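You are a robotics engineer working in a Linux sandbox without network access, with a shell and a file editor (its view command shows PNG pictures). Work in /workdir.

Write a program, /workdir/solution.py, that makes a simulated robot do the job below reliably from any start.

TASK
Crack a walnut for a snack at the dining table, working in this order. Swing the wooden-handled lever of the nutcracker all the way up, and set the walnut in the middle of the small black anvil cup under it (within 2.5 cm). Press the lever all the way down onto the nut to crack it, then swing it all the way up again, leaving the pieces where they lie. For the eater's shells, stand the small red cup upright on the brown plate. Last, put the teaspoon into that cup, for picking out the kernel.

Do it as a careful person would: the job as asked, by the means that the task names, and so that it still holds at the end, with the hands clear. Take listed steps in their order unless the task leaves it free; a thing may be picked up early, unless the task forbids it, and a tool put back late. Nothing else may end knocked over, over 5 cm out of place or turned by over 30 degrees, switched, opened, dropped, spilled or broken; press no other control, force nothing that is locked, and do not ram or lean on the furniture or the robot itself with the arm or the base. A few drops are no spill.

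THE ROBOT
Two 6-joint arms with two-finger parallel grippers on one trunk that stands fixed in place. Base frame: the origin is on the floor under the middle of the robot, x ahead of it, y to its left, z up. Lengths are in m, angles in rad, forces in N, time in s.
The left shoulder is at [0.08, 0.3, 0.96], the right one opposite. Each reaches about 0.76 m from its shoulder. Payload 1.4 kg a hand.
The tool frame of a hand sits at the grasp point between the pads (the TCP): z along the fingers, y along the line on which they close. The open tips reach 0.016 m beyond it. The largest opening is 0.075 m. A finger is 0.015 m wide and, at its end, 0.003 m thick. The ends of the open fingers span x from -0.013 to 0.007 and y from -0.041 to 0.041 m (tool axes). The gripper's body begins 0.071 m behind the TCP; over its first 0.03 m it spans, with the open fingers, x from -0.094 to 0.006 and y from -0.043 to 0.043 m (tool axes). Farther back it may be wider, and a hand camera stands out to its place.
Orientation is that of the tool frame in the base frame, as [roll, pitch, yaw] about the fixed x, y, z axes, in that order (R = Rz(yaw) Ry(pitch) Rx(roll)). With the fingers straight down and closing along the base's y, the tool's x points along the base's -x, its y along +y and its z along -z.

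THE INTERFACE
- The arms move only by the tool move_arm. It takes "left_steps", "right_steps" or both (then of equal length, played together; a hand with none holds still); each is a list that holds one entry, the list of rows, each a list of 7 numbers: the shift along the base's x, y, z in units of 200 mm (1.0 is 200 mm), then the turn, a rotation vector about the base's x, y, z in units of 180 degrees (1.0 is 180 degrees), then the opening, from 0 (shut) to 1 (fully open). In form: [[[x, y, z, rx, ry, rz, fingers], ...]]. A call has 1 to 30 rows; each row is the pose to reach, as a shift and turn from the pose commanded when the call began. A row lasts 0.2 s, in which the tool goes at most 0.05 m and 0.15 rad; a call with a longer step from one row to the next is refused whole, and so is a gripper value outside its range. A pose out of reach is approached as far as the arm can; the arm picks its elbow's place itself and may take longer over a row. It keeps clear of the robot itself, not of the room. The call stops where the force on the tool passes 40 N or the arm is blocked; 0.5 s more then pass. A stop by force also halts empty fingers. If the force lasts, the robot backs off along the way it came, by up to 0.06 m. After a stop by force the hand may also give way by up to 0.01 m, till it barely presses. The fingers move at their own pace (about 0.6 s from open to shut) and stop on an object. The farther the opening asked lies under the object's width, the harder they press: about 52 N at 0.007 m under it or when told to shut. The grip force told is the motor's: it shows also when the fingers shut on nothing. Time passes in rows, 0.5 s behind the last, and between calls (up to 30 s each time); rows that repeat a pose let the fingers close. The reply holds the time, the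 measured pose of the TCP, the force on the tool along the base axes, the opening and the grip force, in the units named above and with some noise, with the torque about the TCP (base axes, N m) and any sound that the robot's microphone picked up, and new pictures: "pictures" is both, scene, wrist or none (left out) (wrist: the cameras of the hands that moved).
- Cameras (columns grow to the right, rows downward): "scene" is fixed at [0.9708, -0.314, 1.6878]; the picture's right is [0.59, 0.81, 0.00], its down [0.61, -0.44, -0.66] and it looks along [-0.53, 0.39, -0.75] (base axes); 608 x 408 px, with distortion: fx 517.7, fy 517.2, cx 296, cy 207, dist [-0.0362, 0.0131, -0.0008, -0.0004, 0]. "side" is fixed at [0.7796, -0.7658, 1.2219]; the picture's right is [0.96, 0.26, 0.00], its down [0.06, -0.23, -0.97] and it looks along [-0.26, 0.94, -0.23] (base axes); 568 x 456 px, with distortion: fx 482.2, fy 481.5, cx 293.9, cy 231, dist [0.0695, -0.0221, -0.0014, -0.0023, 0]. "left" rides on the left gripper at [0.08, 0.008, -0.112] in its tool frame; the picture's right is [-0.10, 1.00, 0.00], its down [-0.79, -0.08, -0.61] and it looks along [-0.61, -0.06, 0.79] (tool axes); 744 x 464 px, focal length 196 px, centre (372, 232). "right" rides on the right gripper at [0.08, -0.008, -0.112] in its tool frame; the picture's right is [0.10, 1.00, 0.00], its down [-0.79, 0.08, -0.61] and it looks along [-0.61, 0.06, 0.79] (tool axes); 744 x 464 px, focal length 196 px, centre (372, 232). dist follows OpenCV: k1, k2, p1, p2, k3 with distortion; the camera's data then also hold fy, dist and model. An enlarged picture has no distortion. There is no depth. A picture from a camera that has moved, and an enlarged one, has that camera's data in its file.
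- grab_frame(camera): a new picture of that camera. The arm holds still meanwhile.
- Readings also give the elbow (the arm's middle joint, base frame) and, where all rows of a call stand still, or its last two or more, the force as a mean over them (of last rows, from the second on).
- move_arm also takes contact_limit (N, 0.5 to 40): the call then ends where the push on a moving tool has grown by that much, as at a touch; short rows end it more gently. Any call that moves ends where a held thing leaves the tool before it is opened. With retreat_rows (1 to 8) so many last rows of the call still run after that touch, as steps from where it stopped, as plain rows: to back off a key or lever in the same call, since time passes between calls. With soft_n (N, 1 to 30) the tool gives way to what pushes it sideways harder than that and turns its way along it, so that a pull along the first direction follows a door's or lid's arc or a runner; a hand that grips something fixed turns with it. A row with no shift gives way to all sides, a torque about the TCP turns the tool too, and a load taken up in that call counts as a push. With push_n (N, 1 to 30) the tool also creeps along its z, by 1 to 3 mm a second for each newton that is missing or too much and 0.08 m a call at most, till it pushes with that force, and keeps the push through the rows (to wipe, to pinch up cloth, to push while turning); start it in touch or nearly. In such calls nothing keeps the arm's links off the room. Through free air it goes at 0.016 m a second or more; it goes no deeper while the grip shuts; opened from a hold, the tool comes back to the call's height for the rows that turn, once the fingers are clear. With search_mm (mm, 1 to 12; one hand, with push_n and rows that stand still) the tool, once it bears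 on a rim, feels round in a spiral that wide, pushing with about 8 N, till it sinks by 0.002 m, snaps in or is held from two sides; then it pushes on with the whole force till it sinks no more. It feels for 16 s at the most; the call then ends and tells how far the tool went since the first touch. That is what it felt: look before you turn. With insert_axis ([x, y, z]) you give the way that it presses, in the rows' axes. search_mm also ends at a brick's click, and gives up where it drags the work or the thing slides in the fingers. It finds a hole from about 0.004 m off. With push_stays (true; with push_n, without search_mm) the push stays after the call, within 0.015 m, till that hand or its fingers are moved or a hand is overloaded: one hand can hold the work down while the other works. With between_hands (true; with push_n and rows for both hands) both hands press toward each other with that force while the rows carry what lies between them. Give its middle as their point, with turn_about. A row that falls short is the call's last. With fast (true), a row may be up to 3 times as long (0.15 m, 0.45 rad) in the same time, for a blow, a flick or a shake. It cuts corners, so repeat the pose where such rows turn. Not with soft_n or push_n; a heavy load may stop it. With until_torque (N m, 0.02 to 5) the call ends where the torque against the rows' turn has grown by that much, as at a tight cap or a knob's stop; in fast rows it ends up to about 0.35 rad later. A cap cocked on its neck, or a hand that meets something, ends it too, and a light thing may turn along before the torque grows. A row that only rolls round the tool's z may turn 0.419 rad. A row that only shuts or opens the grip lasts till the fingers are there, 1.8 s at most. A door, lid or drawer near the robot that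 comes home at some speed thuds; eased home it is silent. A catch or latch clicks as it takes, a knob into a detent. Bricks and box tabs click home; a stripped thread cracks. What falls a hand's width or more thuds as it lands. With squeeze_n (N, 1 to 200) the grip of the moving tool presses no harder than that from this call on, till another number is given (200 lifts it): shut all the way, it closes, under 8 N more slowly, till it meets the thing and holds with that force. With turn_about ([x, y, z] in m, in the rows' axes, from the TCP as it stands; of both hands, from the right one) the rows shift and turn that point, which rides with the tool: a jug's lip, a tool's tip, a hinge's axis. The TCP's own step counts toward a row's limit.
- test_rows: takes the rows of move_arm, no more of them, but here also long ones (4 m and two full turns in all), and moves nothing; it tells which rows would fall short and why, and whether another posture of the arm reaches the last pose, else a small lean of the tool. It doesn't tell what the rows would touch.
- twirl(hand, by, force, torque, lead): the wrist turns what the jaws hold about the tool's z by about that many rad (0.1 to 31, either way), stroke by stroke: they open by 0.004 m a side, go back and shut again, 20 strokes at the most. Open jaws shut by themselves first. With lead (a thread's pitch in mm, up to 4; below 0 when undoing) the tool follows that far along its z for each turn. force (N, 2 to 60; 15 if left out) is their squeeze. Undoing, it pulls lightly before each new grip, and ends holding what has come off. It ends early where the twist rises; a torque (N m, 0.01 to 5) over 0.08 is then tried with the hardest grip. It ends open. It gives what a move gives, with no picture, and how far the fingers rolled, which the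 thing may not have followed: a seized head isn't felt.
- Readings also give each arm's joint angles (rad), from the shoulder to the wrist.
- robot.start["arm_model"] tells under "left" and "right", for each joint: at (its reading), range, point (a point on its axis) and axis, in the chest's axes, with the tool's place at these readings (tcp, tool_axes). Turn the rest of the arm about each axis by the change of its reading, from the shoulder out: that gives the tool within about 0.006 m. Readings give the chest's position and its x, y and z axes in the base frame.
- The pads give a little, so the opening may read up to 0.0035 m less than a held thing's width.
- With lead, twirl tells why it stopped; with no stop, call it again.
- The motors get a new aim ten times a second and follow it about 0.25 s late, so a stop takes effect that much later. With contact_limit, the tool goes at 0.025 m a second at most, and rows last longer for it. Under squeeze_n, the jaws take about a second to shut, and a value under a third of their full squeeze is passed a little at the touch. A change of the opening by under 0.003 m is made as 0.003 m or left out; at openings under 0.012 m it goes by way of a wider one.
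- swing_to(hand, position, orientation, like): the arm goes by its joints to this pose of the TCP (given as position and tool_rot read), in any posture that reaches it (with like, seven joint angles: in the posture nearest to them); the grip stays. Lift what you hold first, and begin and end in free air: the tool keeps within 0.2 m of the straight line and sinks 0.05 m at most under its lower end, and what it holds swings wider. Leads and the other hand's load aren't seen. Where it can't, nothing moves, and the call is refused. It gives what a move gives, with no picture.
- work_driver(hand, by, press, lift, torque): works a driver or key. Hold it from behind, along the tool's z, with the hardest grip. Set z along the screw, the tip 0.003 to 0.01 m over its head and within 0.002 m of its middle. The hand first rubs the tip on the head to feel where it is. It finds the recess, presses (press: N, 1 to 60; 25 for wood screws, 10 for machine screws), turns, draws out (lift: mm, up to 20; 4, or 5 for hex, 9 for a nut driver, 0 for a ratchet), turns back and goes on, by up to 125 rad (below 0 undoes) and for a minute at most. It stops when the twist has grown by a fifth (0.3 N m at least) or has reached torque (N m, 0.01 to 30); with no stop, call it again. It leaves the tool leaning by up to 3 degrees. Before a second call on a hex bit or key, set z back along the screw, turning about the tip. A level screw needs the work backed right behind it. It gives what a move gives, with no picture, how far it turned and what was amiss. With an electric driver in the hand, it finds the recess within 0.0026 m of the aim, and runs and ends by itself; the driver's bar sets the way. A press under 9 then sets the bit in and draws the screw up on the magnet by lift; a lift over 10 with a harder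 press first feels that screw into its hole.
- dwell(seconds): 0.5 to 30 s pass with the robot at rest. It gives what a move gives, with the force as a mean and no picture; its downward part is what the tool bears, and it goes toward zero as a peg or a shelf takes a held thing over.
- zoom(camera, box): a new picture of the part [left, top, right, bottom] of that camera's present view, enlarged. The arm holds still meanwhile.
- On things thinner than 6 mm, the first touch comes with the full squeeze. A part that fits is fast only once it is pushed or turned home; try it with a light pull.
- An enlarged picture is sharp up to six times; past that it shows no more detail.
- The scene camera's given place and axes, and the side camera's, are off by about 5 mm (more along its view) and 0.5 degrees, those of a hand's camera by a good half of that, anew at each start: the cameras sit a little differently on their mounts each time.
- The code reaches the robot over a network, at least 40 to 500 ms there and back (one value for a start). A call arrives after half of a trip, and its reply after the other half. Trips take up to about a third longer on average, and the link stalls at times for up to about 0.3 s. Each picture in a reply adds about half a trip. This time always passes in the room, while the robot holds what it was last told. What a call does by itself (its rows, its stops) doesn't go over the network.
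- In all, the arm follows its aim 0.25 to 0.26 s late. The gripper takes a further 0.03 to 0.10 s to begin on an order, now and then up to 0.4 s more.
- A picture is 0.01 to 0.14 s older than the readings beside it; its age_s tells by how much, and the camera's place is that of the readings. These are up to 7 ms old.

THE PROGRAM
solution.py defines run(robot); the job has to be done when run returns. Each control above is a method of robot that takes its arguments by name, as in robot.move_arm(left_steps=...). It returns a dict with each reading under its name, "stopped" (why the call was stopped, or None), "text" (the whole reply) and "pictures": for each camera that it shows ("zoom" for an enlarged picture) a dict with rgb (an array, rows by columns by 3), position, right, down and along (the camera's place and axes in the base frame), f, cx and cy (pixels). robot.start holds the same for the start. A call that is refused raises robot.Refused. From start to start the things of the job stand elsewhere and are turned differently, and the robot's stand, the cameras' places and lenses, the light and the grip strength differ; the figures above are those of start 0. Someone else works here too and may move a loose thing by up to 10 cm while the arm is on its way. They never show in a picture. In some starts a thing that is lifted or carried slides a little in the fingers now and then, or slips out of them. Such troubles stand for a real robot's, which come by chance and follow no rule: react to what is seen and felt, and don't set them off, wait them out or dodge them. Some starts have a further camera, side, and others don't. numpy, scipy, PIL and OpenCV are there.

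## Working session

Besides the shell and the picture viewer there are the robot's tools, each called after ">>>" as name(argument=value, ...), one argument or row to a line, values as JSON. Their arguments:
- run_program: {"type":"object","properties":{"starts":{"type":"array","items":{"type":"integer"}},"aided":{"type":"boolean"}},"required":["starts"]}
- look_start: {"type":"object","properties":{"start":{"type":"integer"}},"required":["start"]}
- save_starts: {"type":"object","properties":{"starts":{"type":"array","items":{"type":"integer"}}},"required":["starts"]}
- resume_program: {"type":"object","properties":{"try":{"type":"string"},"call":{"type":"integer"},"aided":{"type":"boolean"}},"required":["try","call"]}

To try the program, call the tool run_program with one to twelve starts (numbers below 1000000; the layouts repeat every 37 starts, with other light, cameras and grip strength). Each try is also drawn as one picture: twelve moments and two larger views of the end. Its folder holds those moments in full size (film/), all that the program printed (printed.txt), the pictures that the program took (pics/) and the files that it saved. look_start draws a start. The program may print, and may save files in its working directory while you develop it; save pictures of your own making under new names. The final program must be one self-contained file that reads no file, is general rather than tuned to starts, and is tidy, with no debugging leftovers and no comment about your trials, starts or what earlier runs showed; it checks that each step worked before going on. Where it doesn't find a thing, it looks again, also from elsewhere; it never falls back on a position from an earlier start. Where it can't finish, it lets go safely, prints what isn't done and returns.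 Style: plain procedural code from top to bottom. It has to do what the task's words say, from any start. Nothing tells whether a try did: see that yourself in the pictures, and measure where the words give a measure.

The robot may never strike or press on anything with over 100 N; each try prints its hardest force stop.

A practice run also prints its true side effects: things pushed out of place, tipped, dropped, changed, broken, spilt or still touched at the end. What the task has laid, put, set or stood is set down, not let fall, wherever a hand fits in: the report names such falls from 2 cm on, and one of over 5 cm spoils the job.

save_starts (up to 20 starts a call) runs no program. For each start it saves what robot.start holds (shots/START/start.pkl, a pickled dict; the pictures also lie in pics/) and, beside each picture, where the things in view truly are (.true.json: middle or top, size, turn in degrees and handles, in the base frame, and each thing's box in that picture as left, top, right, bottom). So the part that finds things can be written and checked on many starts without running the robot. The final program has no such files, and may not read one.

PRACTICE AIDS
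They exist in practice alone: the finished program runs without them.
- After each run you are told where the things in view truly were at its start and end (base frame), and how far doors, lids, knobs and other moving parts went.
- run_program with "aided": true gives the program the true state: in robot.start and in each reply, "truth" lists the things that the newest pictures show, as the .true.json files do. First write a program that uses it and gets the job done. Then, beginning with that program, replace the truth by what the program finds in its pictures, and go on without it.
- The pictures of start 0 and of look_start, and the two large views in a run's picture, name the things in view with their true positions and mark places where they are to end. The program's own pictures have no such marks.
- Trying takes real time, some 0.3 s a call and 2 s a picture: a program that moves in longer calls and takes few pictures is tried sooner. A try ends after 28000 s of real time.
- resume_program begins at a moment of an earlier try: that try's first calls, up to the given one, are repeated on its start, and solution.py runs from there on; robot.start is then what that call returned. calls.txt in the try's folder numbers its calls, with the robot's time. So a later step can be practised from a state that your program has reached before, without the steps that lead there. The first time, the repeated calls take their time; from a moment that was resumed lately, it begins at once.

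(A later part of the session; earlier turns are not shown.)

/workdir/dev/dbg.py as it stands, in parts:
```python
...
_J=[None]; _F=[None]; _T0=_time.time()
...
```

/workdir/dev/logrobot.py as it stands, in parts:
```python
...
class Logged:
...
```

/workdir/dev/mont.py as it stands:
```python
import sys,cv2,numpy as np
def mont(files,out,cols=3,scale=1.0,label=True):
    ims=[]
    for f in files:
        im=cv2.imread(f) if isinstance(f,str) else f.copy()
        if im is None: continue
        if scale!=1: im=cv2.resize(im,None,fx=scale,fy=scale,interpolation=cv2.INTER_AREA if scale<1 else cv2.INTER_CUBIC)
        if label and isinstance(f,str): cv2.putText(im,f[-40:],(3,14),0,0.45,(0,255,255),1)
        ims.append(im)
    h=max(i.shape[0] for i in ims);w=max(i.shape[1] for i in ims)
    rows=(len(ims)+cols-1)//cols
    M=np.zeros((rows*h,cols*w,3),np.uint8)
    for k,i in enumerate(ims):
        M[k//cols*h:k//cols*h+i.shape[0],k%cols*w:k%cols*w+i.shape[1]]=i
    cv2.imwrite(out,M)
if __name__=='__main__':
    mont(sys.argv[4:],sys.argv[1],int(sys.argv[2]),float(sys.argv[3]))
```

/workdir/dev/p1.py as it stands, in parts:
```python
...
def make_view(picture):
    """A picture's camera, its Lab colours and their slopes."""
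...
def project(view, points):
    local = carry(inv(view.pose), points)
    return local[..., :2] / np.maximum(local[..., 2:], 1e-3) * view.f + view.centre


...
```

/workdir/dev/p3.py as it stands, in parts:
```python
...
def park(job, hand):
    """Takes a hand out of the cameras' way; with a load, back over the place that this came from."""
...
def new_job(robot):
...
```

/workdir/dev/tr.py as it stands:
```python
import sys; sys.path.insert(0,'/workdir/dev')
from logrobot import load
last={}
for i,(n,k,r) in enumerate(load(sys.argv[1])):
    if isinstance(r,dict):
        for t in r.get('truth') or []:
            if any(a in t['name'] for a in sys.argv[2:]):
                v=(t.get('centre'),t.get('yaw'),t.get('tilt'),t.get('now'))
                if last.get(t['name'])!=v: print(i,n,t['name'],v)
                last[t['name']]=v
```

View /workdir/dev/m.jpg

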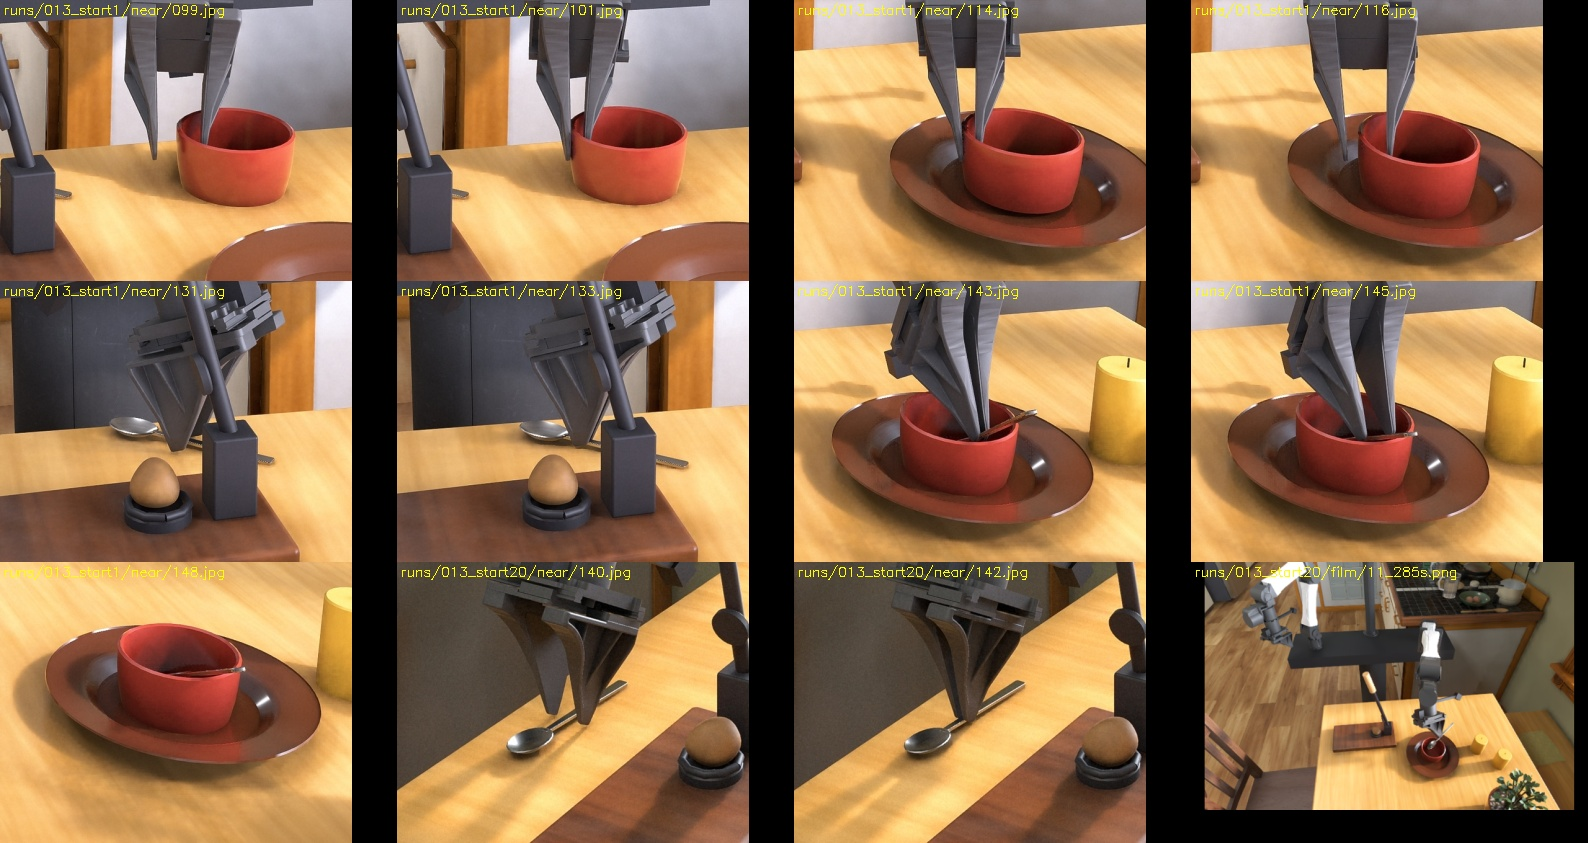

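```bash
cd /workdir && awk '{n=$1; sub("~","",n)} n+0>=118 && n+0<=134' runs/013_start1/dbg.txt | cut -c1-170; python3 dev/tr.py runs/013_start1 teaspoon | head -12; echo; grep -E 'look|REL|regrip|settled' runs/013_start6/dbg.txt | tail -24 | cut -c1-170;  python3 dev/mont.py dev/m.jpg 2 1 $(ls runs/013_start1/fit/*.jpg | tail -6)
```

```text
120 look left [-3.5 -12.3 -3.4] [-3.0 -2.9 0.9] nut:(0.916,332) pla:(0.795,74) cup:(0.434,8) wal:(0.74,62) spo:(0.939,147)
120 grip spoon left (0.193,0.167,[-37.9 -0.4 20.0 91.0],[-6.9 54.1 9.4 22.1],[15.0 33.0 90.0])
120 travel left [446.3 19.2 801.7] way 0 2
122 look left [-8.0 -10.7 -0.7] [-3.5 -2.6 0.3] nut:(0.882,342) pla:(0.603,27) wal:(0.651,68) spo:(0.796,157)
~123   settle [3.4 2.5 -6.0] [0.4 -0.1 0.2]
~124   settle [-0.3 -0.1 0.3] [0.2 -0.1 -0.2]
124   settled [-0.3 -0.1 0.3] (-3.2,1.9,0.4)
124    TRUE spoon [454.0 28.0 762.0] -127 2
124    EST spoon [453.0 29.9 760.0] -127
~125   settle [-0.4 1.3 -5.1] [0.7 0.3 -0.2]
~126   settle [0.1 0.8 -2.8] [0.1 0.3 0.0]
~127   settle [-0.8 -0.3 -2.6] [0.1 0.3 -0.1]
~128   settle [-0.3 -0.0 -2.9] [-0.3 -0.1 -0.1]
~129   settle [-0.5 -0.0 -2.4] [-0.1 -0.2 0.6]
130   settled [-0.9 -0.3 -2.1] (2.9,-2.4,6.3)
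132 fingers 0 4.8 30.9
133    TRUE spoon [468.0 36.0 762.0] -127 2
134   place 0.183
134   risk 0.00341 [0.0 39.0 75.0] [-9.6 58.1 12.6 9.5]
134 travel left [710.2 216.8 877.3] way 0 5
0 start teaspoon ([0.454, 0.028, 0.762], -127.0, 2, None)
132 move_arm teaspoon ([0.468, 0.036, 0.762], -127.0, 2, None)
134 move_arm teaspoon ([0.459, 0.043, 0.777], -126.0, 3, None)
135 move_arm teaspoon ([0.733, 0.225, 0.892], -175.0, 37, None)
137 move_arm teaspoon ([0.749, 0.216, 0.865], -177.0, 39, None)
139 move_arm teaspoon ([0.751, 0.221, 0.837], 179.0, 40, None)
140 move_arm teaspoon ([0.749, 0.221, 0.828], 178.0, 39, None)
141 move_arm teaspoon ([0.747, 0.221, 0.817], 178.0, 39, None)
142 move_arm teaspoon ([0.749, 0.221, 0.816], 178.0, 39, None)
144 move_arm teaspoon ([0.736, 0.217, 0.804], 176.0, 31, None)

106   settled [-0.2 0.1 -0.0] (-0.7,-1.2,1.9)
108   settled [-0.1 0.4 -0.7] (-0.2,-0.3,1.6)
114 look left [-6.7 3.2 -1.7] [1.4 0.4 0.9] nut:(0.813,294) pla:(0.928,204) wal:(0.503,25) lev:(0.945,72) loa:(0.925,143)
114   regrip [0.3 -3.5 1.2 2.2 -1.4 -1.1]
114    REL cup est [-6.8 1.4 60.5] 2.77 151 true [-6.0 2.0 59.0] 4 155
116 look left [-7.4 4.0 -1.3] [1.2 0.8 0.8] nut:(0.846,289) pla:(0.956,203) wal:(0.648,26) lev:(0.92,58) loa:(0.924,144)
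116   regrip [0.1 -0.2 -0.2 0.1 0.2 0.3]
116    REL cup est [-5.0 -0.1 53.1] 1.98 150 true [-4.0 1.0 52.0] 3 154
120   settled [-0.6 0.0 0.5] (-1.4,0.2,-4.2)
123   settled [-0.2 0.1 0.0] (-7.5,0.3,0.4)
124    REL cup est [0.2 -0.1 29.5] 0.0847 150 true [1.0 0.0 28.0] 1 155
129 look left [-2.5 -3.8 -2.2] [1.4 -0.6 0.5] nut:(0.829,337) pla:(0.941,133) cup:(0.74,28) wal:(0.74,66) spo:(0.85,142) lev:(0.793,92)
131 look left [-2.4 -4.6 -2.7] [1.4 -0.6 0.0] nut:(0.738,322) pla:(0.973,89) cup:(0.716,13) wal:(0.857,69) spo:(0.906,157) lev:(0.9,48)
133   settled [-1.0 -0.2 -1.7] (-0.2,-0.8,1.8)
135   settled [-0.3 -0.4 -0.7] (-2.4,-0.7,2.1)
141 look left [-4.8 0.6 -1.5] [1.1 0.9 0.2] nut:(0.893,234) pla:(0.977,202) cup:(0.865,119) wal:(0.9,10) lev:(0.765,45) loa:(0.903,74)
141   regrip [0.4 -2.1 0.3 2.5 -0.0 -0.5]
141    REL spoon est [19.9 -3.2 116.3] 31.2 -179 true [20.0 -3.0 114.0] 29 -179
143 look left [-4.4 3.4 -1.8] [1.1 0.9 0.4] nut:(0.881,199) pla:(0.979,191) cup:(0.902,121) lev:(1,1) loa:(0.89,75)
143   regrip [-0.0 -0.1 0.0 1.0 -0.3 -0.4]
143    REL spoon est [31.1 3.9 107.5] 33.1 -179 true [31.0 4.0 105.0] 31 -179
146   settled [0.3 -0.4 1.3] (-6.7,0.6,-0.9)
148   settled [0.2 -0.5 -0.9] (4.1,1.2,1.5)
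149    REL spoon est [31.7 0.5 53.3] 32.9 -180 true [32.0 1.0 51.0] 31 180
```

View /workdir/dev/m.jpg

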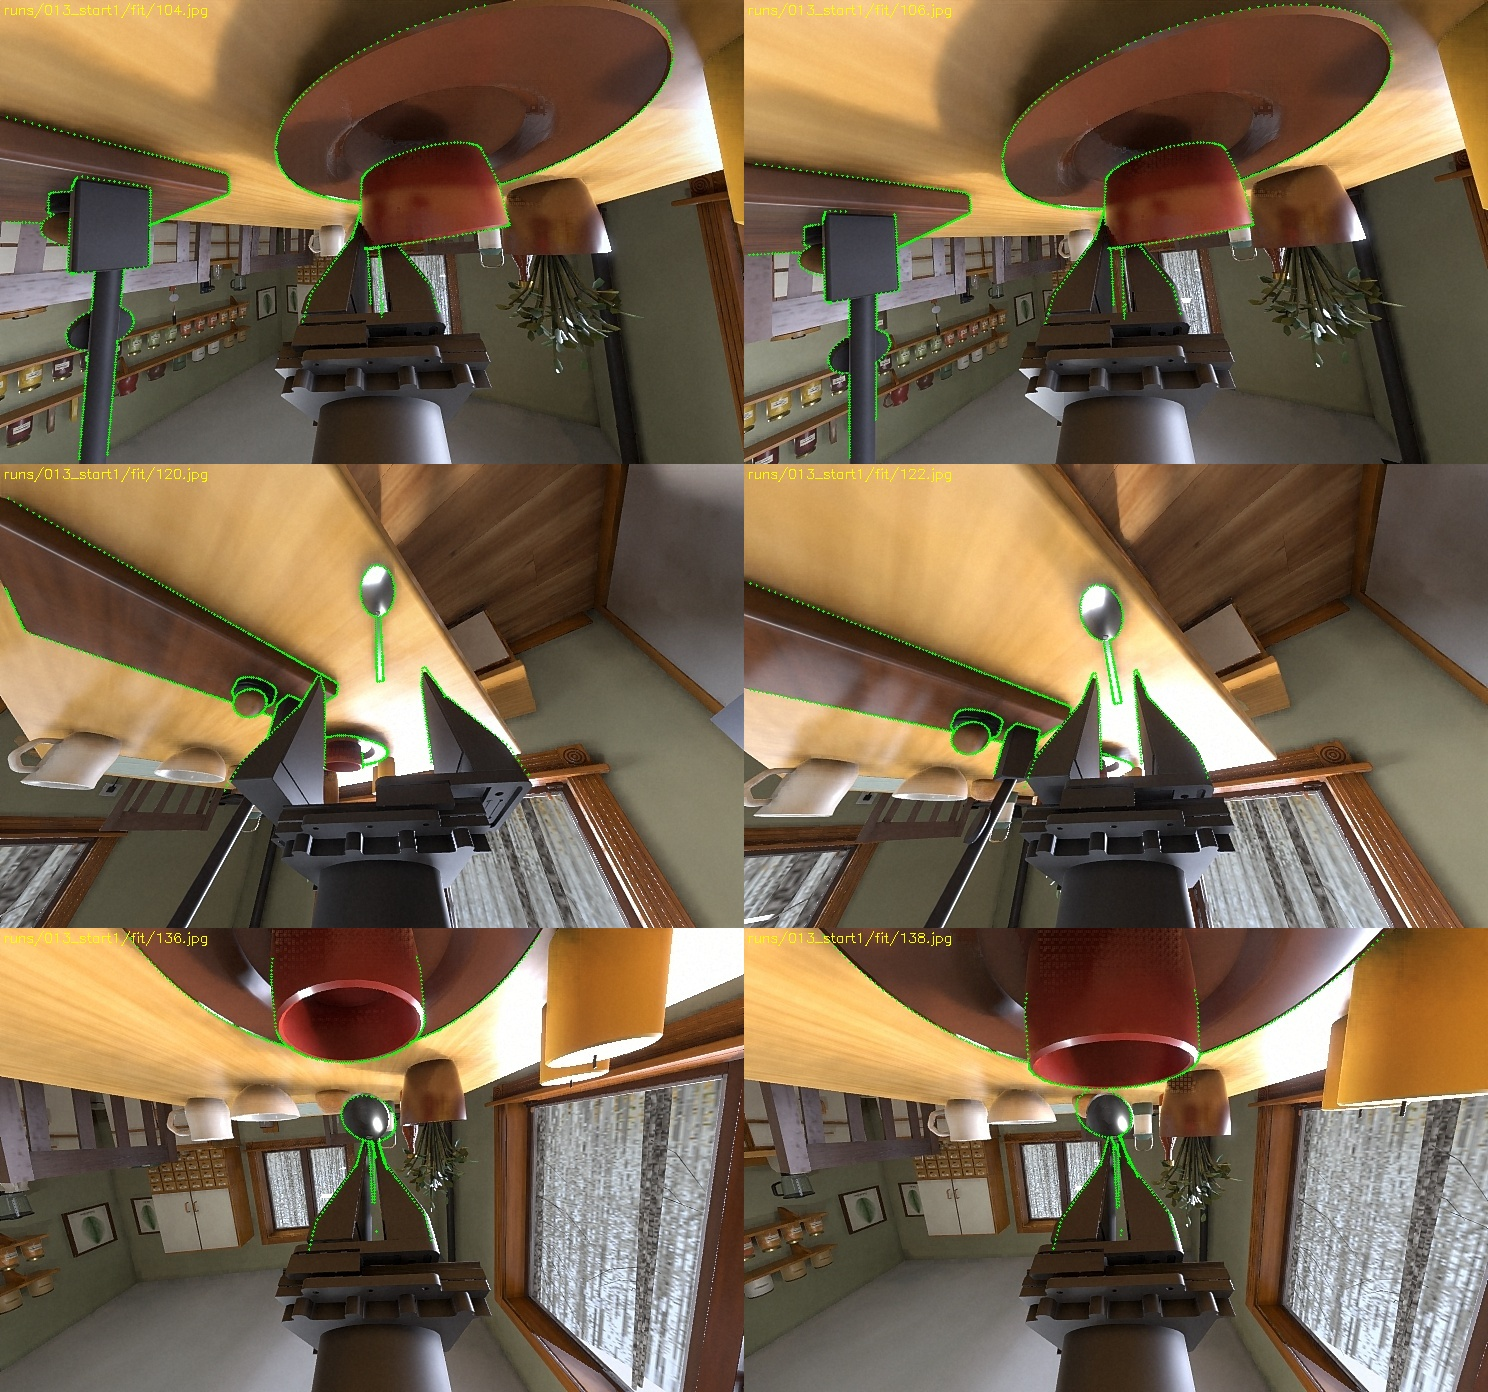

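```bash
cd /workdir && cat > dev/x3.py <<'EOF'

def run(robot):
    robot=Logged(robot); _J[0]=robot
    job=new_job(robot)
    for h in job.hands: park(job,h)
    for c in ('scene','side'):
        if c not in robot.start['pictures']: continue
        H,W=robot.start['pictures'][c]['rgb'].shape[:2]; v=make_view(robot.start['pictures'][c])
        g=np.mgrid[.25:.85:.02,-.5:.7:.02,.76:.77].reshape(3,-1).T; u=project(v,g)
        robot.zoom(camera=c,box=[0,0,W,H])
        for i in range(4):
            for j in range(4):
                b=[i*W//4,j*H//4,(i+1)*W//4,(j+1)*H//4]
                if np.all((u>b[:2])&(u<b[2:]),axis=1).sum()>6: robot.zoom(camera=c,box=b)
EOF
cd dev && cat p1.py p3.py p4.py dbg.py x3.py > ../solution.py; df -h /workdir | tail -1; du -sh /workdir/runs
```

```text
/dev/vda        252G  2.2G   80G   3% /
562M	/workdir/runs
```

>>> run_program(
  starts=[111,113,115,117,118,120,122,124,126,128,129,131],
  aided=true,
)

```text
start 111: the program ran to its end; ended at 16 s after 23 calls; force stops 0; side effects: none; picture: runs/014_start111/film.png
truly, at the start (base frame, m): nutcracker lever middle [0.6, -0.09, 0.803], turned to 10.0 degrees (shut -75.0, open 10.0); walnut middle [0.464, -0.155, 0.775], turned 51.0 degrees; nutcracker anvil top [0.6, 0.032, 0.79], turned 90.0 degrees; custard cup middle [0.47, 0.329, 0.783], turned 138.0 degrees; nut dish middle [0.686, 0.263, 0.772], turned -2.0 degrees; teaspoon middle [0.486, 0.122, 0.762], turned -100.0 degrees; beeswax candle middle [0.7, 0.42, 0.797], turned 90.0 degrees; lever nutcracker middle [0.6, -0.015, 0.799], turned 0.0 degrees; beeswax candle middle [0.77, 0.48, 0.797], turned 90.0 degrees
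truly, at the end (base frame, m): nutcracker lever middle [0.6, -0.09, 0.803], turned to 10.0 degrees (shut -75.0, open 10.0); walnut middle [0.464, -0.155, 0.775], turned 51.0 degrees; nutcracker anvil top [0.6, 0.032, 0.79], turned 90.0 degrees; custard cup middle [0.47, 0.329, 0.783], turned 138.0 degrees; nut dish middle [0.686, 0.263, 0.772], turned -2.0 degrees; teaspoon middle [0.486, 0.122, 0.762], turned -100.0 degrees
truly, parts that move: nutcracker lever turns from -75 (shut) to 10 (open) degrees: 10 at the start, 10 to 10 on the way, 10 at the end

start 113: the program ran to its end; ended at 7 s after 23 calls; force stops 0; side effects: none; picture: runs/014_start113/film.png
truly, at the start (base frame, m): nutcracker lever middle [0.6, -0.14, 0.803], turned to 10.0 degrees (shut -75.0, open 10.0); walnut middle [0.485, -0.032, 0.775], turned -14.0 degrees; nutcracker anvil top [0.6, -0.018, 0.79], turned 90.0 degrees; custard cup middle [0.475, 0.304, 0.783], turned -123.0 degrees; nut dish middle [0.65, 0.19, 0.772], turned 90.0 degrees; teaspoon middle [0.455, 0.111, 0.762], turned 149.0 degrees; beeswax candle middle [0.7, 0.37, 0.797], turned 90.0 degrees; lever nutcracker middle [0.6, -0.065, 0.799], turned 0.0 degrees; beeswax candle middle [0.77, 0.43, 0.797], turned 90.0 degrees
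truly, at the end (base frame, m): nutcracker lever middle [0.6, -0.14, 0.803], turned to 10.0 degrees (shut -75.0, open 10.0); walnut middle [0.485, -0.032, 0.775], turned -14.0 degrees; nutcracker anvil top [0.6, -0.018, 0.79], turned 90.0 degrees; custard cup middle [0.475, 0.304, 0.783], turned -123.0 degrees; nut dish middle [0.65, 0.19, 0.772], turned 90.0 degrees; teaspoon middle [0.455, 0.111, 0.762], turned 149.0 degrees; wooden spoon middle [-0.135, 0.7, 0.918], turned 90.0 degrees
truly, parts that move: nutcracker lever turns from -75 (shut) to 10 (open) degrees: 10 at the start, 10 to 10 on the way, 10 at the end

start 115: the program ran to its end; ended at 22 s after 23 calls; force stops 0; side effects: none; picture: runs/014_start115/film.png
truly, at the start (base frame, m): nutcracker lever middle [0.55, -0.14, 0.803], turned to 10.0 degrees (shut -75.0, open 10.0); walnut middle [0.392, -0.154, 0.775], turned -85.0 degrees; nutcracker anvil top [0.55, -0.018, 0.79], turned 90.0 degrees; custard cup middle [0.42, 0.24, 0.783], turned -108.0 degrees; nut dish middle [0.638, 0.186, 0.772], turned -91.0 degrees; teaspoon middle [0.398, 0.033, 0.762], turned -51.0 degrees; beeswax candle middle [0.65, 0.37, 0.797], turned 90.0 degrees; lever nutcracker middle [0.55, -0.065, 0.799], turned 0.0 degrees; beeswax candle middle [0.72, 0.43, 0.797], turned 90.0 degrees
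truly, at the end (base frame, m): nutcracker lever middle [0.55, -0.14, 0.803], turned to 10.0 degrees (shut -75.0, open 10.0); walnut middle [0.392, -0.154, 0.775], turned -85.0 degrees; nutcracker anvil top [0.55, -0.018, 0.79], turned 90.0 degrees; custard cup middle [0.42, 0.24, 0.783], turned -108.0 degrees; nut dish middle [0.638, 0.186, 0.772], turned -91.0 degrees; teaspoon middle [0.398, 0.033, 0.762], turned -51.0 degrees
truly, parts that move: nutcracker lever turns from -75 (shut) to 10 (open) degrees: 10 at the start, 10 to 10 on the way, 10 at the end

start 117: the program ran to its end; ended at 7 s after 20 calls; force stops 0; side effects: none; picture: runs/014_start117/film.png
truly, at the start (base frame, m): nutcracker lever middle [0.55, 0.01, 0.803], turned to 10.0 degrees (shut -75.0, open 10.0); walnut middle [0.367, 0.212, 0.775], turned -93.0 degrees; nutcracker anvil top [0.55, 0.132, 0.79], turned 90.0 degrees; custard cup middle [0.414, 0.38, 0.783], turned 156.0 degrees; nut dish middle [0.6, 0.34, 0.772], turned 90.0 degrees; teaspoon middle [0.448, 0.212, 0.762], turned -89.0 degrees; lever nutcracker middle [0.55, 0.085, 0.799], turned 0.0 degrees; beeswax candle middle [0.65, 0.52, 0.797], turned 90.0 degrees; beeswax candle middle [0.72, 0.58, 0.797], turned 90.0 degrees
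truly, at the end (base frame, m): nutcracker lever middle [0.55, 0.01, 0.803], turned to 10.0 degrees (shut -75.0, open 10.0); walnut middle [0.367, 0.212, 0.775], turned -93.0 degrees; nutcracker anvil top [0.55, 0.132, 0.79], turned 90.0 degrees; custard cup middle [0.414, 0.38, 0.783], turned 156.0 degrees; nut dish middle [0.6, 0.34, 0.772], turned 90.0 degrees; teaspoon middle [0.448, 0.212, 0.762], turned -89.0 degrees
truly, parts that move: nutcracker lever turns from -75 (shut) to 10 (open) degrees: 10 at the start, 10 to 10 on the way, 10 at the end

start 118: the program ran to its end; ended at 15 s after 20 calls; force stops 0; side effects: none; picture: runs/014_start118/film.png
truly, at the start (base frame, m): nutcracker lever middle [0.5, 0.16, 0.803], turned to 10.0 degrees (shut -75.0, open 10.0); walnut middle [0.322, 0.191, 0.775], turned -19.0 degrees; nutcracker anvil top [0.5, 0.282, 0.79], turned 90.0 degrees; custard cup middle [0.369, 0.49, 0.783], turned 139.0 degrees; nut dish middle [0.604, 0.507, 0.772], turned -93.0 degrees; teaspoon middle [0.358, 0.344, 0.762], turned 52.0 degrees; lever nutcracker middle [0.5, 0.235, 0.799], turned 0.0 degrees; beeswax candle middle [0.6, 0.67, 0.797], turned 90.0 degrees
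truly, at the end (base frame, m): nutcracker lever middle [0.5, 0.16, 0.803], turned to 10.0 degrees (shut -75.0, open 10.0); walnut middle [0.322, 0.191, 0.775], turned -19.0 degrees; nutcracker anvil top [0.5, 0.282, 0.79], turned 90.0 degrees; custard cup middle [0.369, 0.49, 0.783], turned 139.0 degrees; nut dish middle [0.604, 0.507, 0.772], turned -93.0 degrees; teaspoon middle [0.358, 0.344, 0.762], turned 52.0 degrees; lever nutcracker middle [0.5, 0.235, 0.799], turned 0.0 degrees
truly, parts that move: nutcracker lever turns from -75 (shut) to 10 (open) degrees: 10 at the start, 10 to 10 on the way, 10 at the end

start 120: the program ran to its end; ended at 8 s after 22 calls; force stops 0; side effects: none; picture: runs/014_start120/film.png
truly, at the start (base frame, m): nutcracker lever middle [0.6, -0.14, 0.803], turned to 10.0 degrees (shut -75.0, open 10.0); walnut middle [0.46, -0.167, 0.775], turned 113.0 degrees; nutcracker anvil top [0.6, -0.018, 0.79], turned 90.0 degrees; custard cup middle [0.446, 0.327, 0.783], turned -134.0 degrees; nut dish middle [0.641, 0.226, 0.772], turned -177.0 degrees; teaspoon middle [0.441, 0.038, 0.762], turned 77.0 degrees; beeswax candle middle [0.7, 0.37, 0.797], turned 90.0 degrees; lever nutcracker middle [0.6, -0.065, 0.799], turned 0.0 degrees; beeswax candle middle [0.77, 0.43, 0.797], turned 90.0 degrees
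truly, at the end (base frame, m): nutcracker lever middle [0.6, -0.14, 0.803], turned to 10.0 degrees (shut -75.0, open 10.0); walnut middle [0.46, -0.167, 0.775], turned 113.0 degrees; nutcracker anvil top [0.6, -0.018, 0.79], turned 90.0 degrees; custard cup middle [0.446, 0.327, 0.783], turned -134.0 degrees; nut dish middle [0.641, 0.226, 0.772], turned -177.0 degrees; teaspoon middle [0.441, 0.038, 0.762], turned 77.0 degrees
truly, parts that move: nutcracker lever turns from -75 (shut) to 10 (open) degrees: 10 at the start, 10 to 10 on the way, 10 at the end

start 122: the program ran to its end; ended at 8 s after 22 calls; force stops 0; side effects: none; picture: runs/014_start122/film.png
truly, at the start (base frame, m): nutcracker lever middle [0.6, -0.14, 0.803], turned to 10.0 degrees (shut -75.0, open 10.0); walnut middle [0.461, -0.028, 0.775], turned 8.0 degrees; nutcracker anvil top [0.6, -0.018, 0.79], turned 90.0 degrees; custard cup middle [0.462, 0.303, 0.783], turned -149.0 degrees; nut dish middle [0.659, 0.222, 0.772], turned -89.0 degrees; teaspoon middle [0.463, 0.162, 0.762], turned -54.0 degrees; beeswax candle middle [0.7, 0.37, 0.797], turned 90.0 degrees; lever nutcracker middle [0.6, -0.065, 0.799], turned 0.0 degrees; beeswax candle middle [0.77, 0.43, 0.797], turned 90.0 degrees
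truly, at the end (base frame, m): nutcracker lever middle [0.6, -0.14, 0.803], turned to 10.0 degrees (shut -75.0, open 10.0); walnut middle [0.461, -0.028, 0.775], turned 8.0 degrees; nutcracker anvil top [0.6, -0.018, 0.79], turned 90.0 degrees; custard cup middle [0.462, 0.303, 0.783], turned -149.0 degrees; nut dish middle [0.659, 0.222, 0.772], turned -89.0 degrees; teaspoon middle [0.463, 0.162, 0.762], turned -54.0 degrees
truly, parts that move: nutcracker lever turns from -75 (shut) to 10 (open) degrees: 10 at the start, 10 to 10 on the way, 10 at the end

start 124: the program ran to its end; ended at 8 s after 20 calls; force stops 0; side effects: none; picture: runs/014_start124/film.png
truly, at the start (base frame, m): nutcracker lever middle [0.55, -0.14, 0.803], turned to 10.0 degrees (shut -75.0, open 10.0); walnut middle [0.441, -0.097, 0.775], turned -90.0 degrees; nutcracker anvil top [0.55, -0.018, 0.79], turned 90.0 degrees; custard cup middle [0.412, 0.327, 0.783], turned 103.0 degrees; nut dish middle [0.653, 0.192, 0.772], turned -80.0 degrees; teaspoon middle [0.419, 0.106, 0.762], turned 68.0 degrees; beeswax candle middle [0.65, 0.37, 0.797], turned 90.0 degrees; lever nutcracker middle [0.55, -0.065, 0.799], turned 0.0 degrees; beeswax candle middle [0.72, 0.43, 0.797], turned 90.0 degrees
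truly, at the end (base frame, m): nutcracker lever middle [0.55, -0.14, 0.803], turned to 10.0 degrees (shut -75.0, open 10.0); walnut middle [0.441, -0.097, 0.775], turned -90.0 degrees; nutcracker anvil top [0.55, -0.018, 0.79], turned 90.0 degrees; custard cup middle [0.412, 0.327, 0.783], turned 103.0 degrees; nut dish middle [0.653, 0.192, 0.772], turned -80.0 degrees; teaspoon middle [0.419, 0.106, 0.762], turned 68.0 degrees
truly, parts that move: nutcracker lever turns from -75 (shut) to 10 (open) degrees: 10 at the start, 10 to 10 on the way, 10 at the end

start 126: the program ran to its end; ended at 11 s after 22 calls; force stops 0; side effects: none; picture: runs/014_start126/film.png
truly, at the start (base frame, m): nutcracker lever middle [0.6, -0.14, 0.803], turned to 10.0 degrees (shut -75.0, open 10.0); walnut middle [0.491, -0.025, 0.775], turned -159.0 degrees; nutcracker anvil top [0.6, -0.018, 0.79], turned 90.0 degrees; custard cup middle [0.474, 0.223, 0.783], turned -18.0 degrees; nut dish middle [0.694, 0.21, 0.772], turned 177.0 degrees; teaspoon middle [0.45, 0.124, 0.762], turned 9.0 degrees; beeswax candle middle [0.7, 0.37, 0.797], turned 90.0 degrees; lever nutcracker middle [0.6, -0.065, 0.799], turned 0.0 degrees; beeswax candle middle [0.77, 0.43, 0.797], turned 90.0 degrees
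truly, at the end (base frame, m): nutcracker lever middle [0.6, -0.14, 0.803], turned to 10.0 degrees (shut -75.0, open 10.0); walnut middle [0.491, -0.025, 0.775], turned -159.0 degrees; nutcracker anvil top [0.6, -0.018, 0.79], turned 90.0 degrees; custard cup middle [0.474, 0.223, 0.783], turned -18.0 degrees; nut dish middle [0.694, 0.21, 0.772], turned 177.0 degrees; teaspoon middle [0.45, 0.124, 0.762], turned 9.0 degrees
truly, parts that move: nutcracker lever turns from -75 (shut) to 10 (open) degrees: 10 at the start, 10 to 10 on the way, 10 at the end

start 128: the program ran to its end; ended at 11 s after 23 calls; force stops 0; side effects: none; picture: runs/014_start128/film.png
truly, at the start (base frame, m): nutcracker lever middle [0.6, -0.14, 0.803], turned to 10.0 degrees (shut -75.0, open 10.0); walnut middle [0.498, -0.127, 0.775], turned 46.0 degrees; nutcracker anvil top [0.6, -0.018, 0.79], turned 90.0 degrees; custard cup middle [0.468, 0.29, 0.783], turned -18.0 degrees; nut dish middle [0.7, 0.186, 0.772], turned -98.0 degrees; teaspoon middle [0.461, 0.035, 0.762], turned 66.0 degrees; beeswax candle middle [0.7, 0.37, 0.797], turned 90.0 degrees; lever nutcracker middle [0.6, -0.065, 0.799], turned 0.0 degrees; beeswax candle middle [0.77, 0.43, 0.797], turned 90.0 degrees
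truly, at the end (base frame, m): nutcracker lever middle [0.6, -0.14, 0.803], turned to 10.0 degrees (shut -75.0, open 10.0); walnut middle [0.498, -0.127, 0.775], turned 46.0 degrees; nutcracker anvil top [0.6, -0.018, 0.79], turned 90.0 degrees; custard cup middle [0.468, 0.29, 0.783], turned -18.0 degrees; nut dish middle [0.7, 0.186, 0.772], turned -98.0 degrees; teaspoon middle [0.461, 0.035, 0.762], turned 66.0 degrees
truly, parts that move: nutcracker lever turns from -75 (shut) to 10 (open) degrees: 10 at the start, 10 to 10 on the way, 10 at the end

start 129: the program ran to its end; ended at 9 s after 20 calls; force stops 0; side effects: none; picture: runs/014_start129/film.png
truly, at the start (base frame, m): nutcracker lever middle [0.6, -0.04, 0.803], turned to 10.0 degrees (shut -75.0, open 10.0); walnut middle [0.496, 0.046, 0.775], turned -179.0 degrees; nutcracker anvil top [0.6, 0.082, 0.79], turned 90.0 degrees; custard cup middle [0.473, 0.296, 0.783], turned -174.0 degrees; nut dish middle [0.673, 0.32, 0.772], turned 2.0 degrees; teaspoon middle [0.431, 0.091, 0.762], turned 89.0 degrees; lever nutcracker middle [0.6, 0.035, 0.799], turned 0.0 degrees; beeswax candle middle [0.7, 0.47, 0.797], turned 90.0 degrees; beeswax candle middle [0.77, 0.53, 0.797], turned 90.0 degrees
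truly, at the end (base frame, m): nutcracker lever middle [0.6, -0.04, 0.803], turned to 10.0 degrees (shut -75.0, open 10.0); walnut middle [0.496, 0.046, 0.775], turned -179.0 degrees; nutcracker anvil top [0.6, 0.082, 0.79], turned 90.0 degrees; custard cup middle [0.473, 0.296, 0.783], turned -174.0 degrees; nut dish middle [0.673, 0.32, 0.772], turned 2.0 degrees; teaspoon middle [0.431, 0.091, 0.762], turned 89.0 degrees
truly, parts that move: nutcracker lever turns from -75 (shut) to 10 (open) degrees: 10 at the start, 10 to 10 on the way, 10 at the end

start 131: the program ran to its end; ended at 13 s after 22 calls; force stops 0; side effects: none; picture: runs/014_start131/film.png
truly, at the start (base frame, m): nutcracker lever middle [0.6, -0.14, 0.803], turned to 10.0 degrees (shut -75.0, open 10.0); walnut middle [0.439, -0.105, 0.775], turned 148.0 degrees; nutcracker anvil top [0.6, -0.018, 0.79], turned 90.0 degrees; custard cup middle [0.454, 0.298, 0.783], turned -40.0 degrees; nut dish middle [0.708, 0.189, 0.772], turned 5.0 degrees; teaspoon middle [0.451, 0.022, 0.762], turned -91.0 degrees; beeswax candle middle [0.7, 0.37, 0.797], turned 90.0 degrees; lever nutcracker middle [0.6, -0.065, 0.799], turned 0.0 degrees; beeswax candle middle [0.77, 0.43, 0.797], turned 90.0 degrees
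truly, at the end (base frame, m): nutcracker lever middle [0.6, -0.14, 0.803], turned to 10.0 degrees (shut -75.0, open 10.0); walnut middle [0.439, -0.105, 0.775], turned 148.0 degrees; nutcracker anvil top [0.6, -0.018, 0.79], turned 90.0 degrees; custard cup middle [0.454, 0.298, 0.783], turned -40.0 degrees; nut dish middle [0.708, 0.189, 0.772], turned 5.0 degrees; teaspoon middle [0.451, 0.022, 0.762], turned -91.0 degrees
truly, parts that move: nutcracker lever turns from -75 (shut) to 10 (open) degrees: 10 at the start, 10 to 10 on the way, 10 at the end
```

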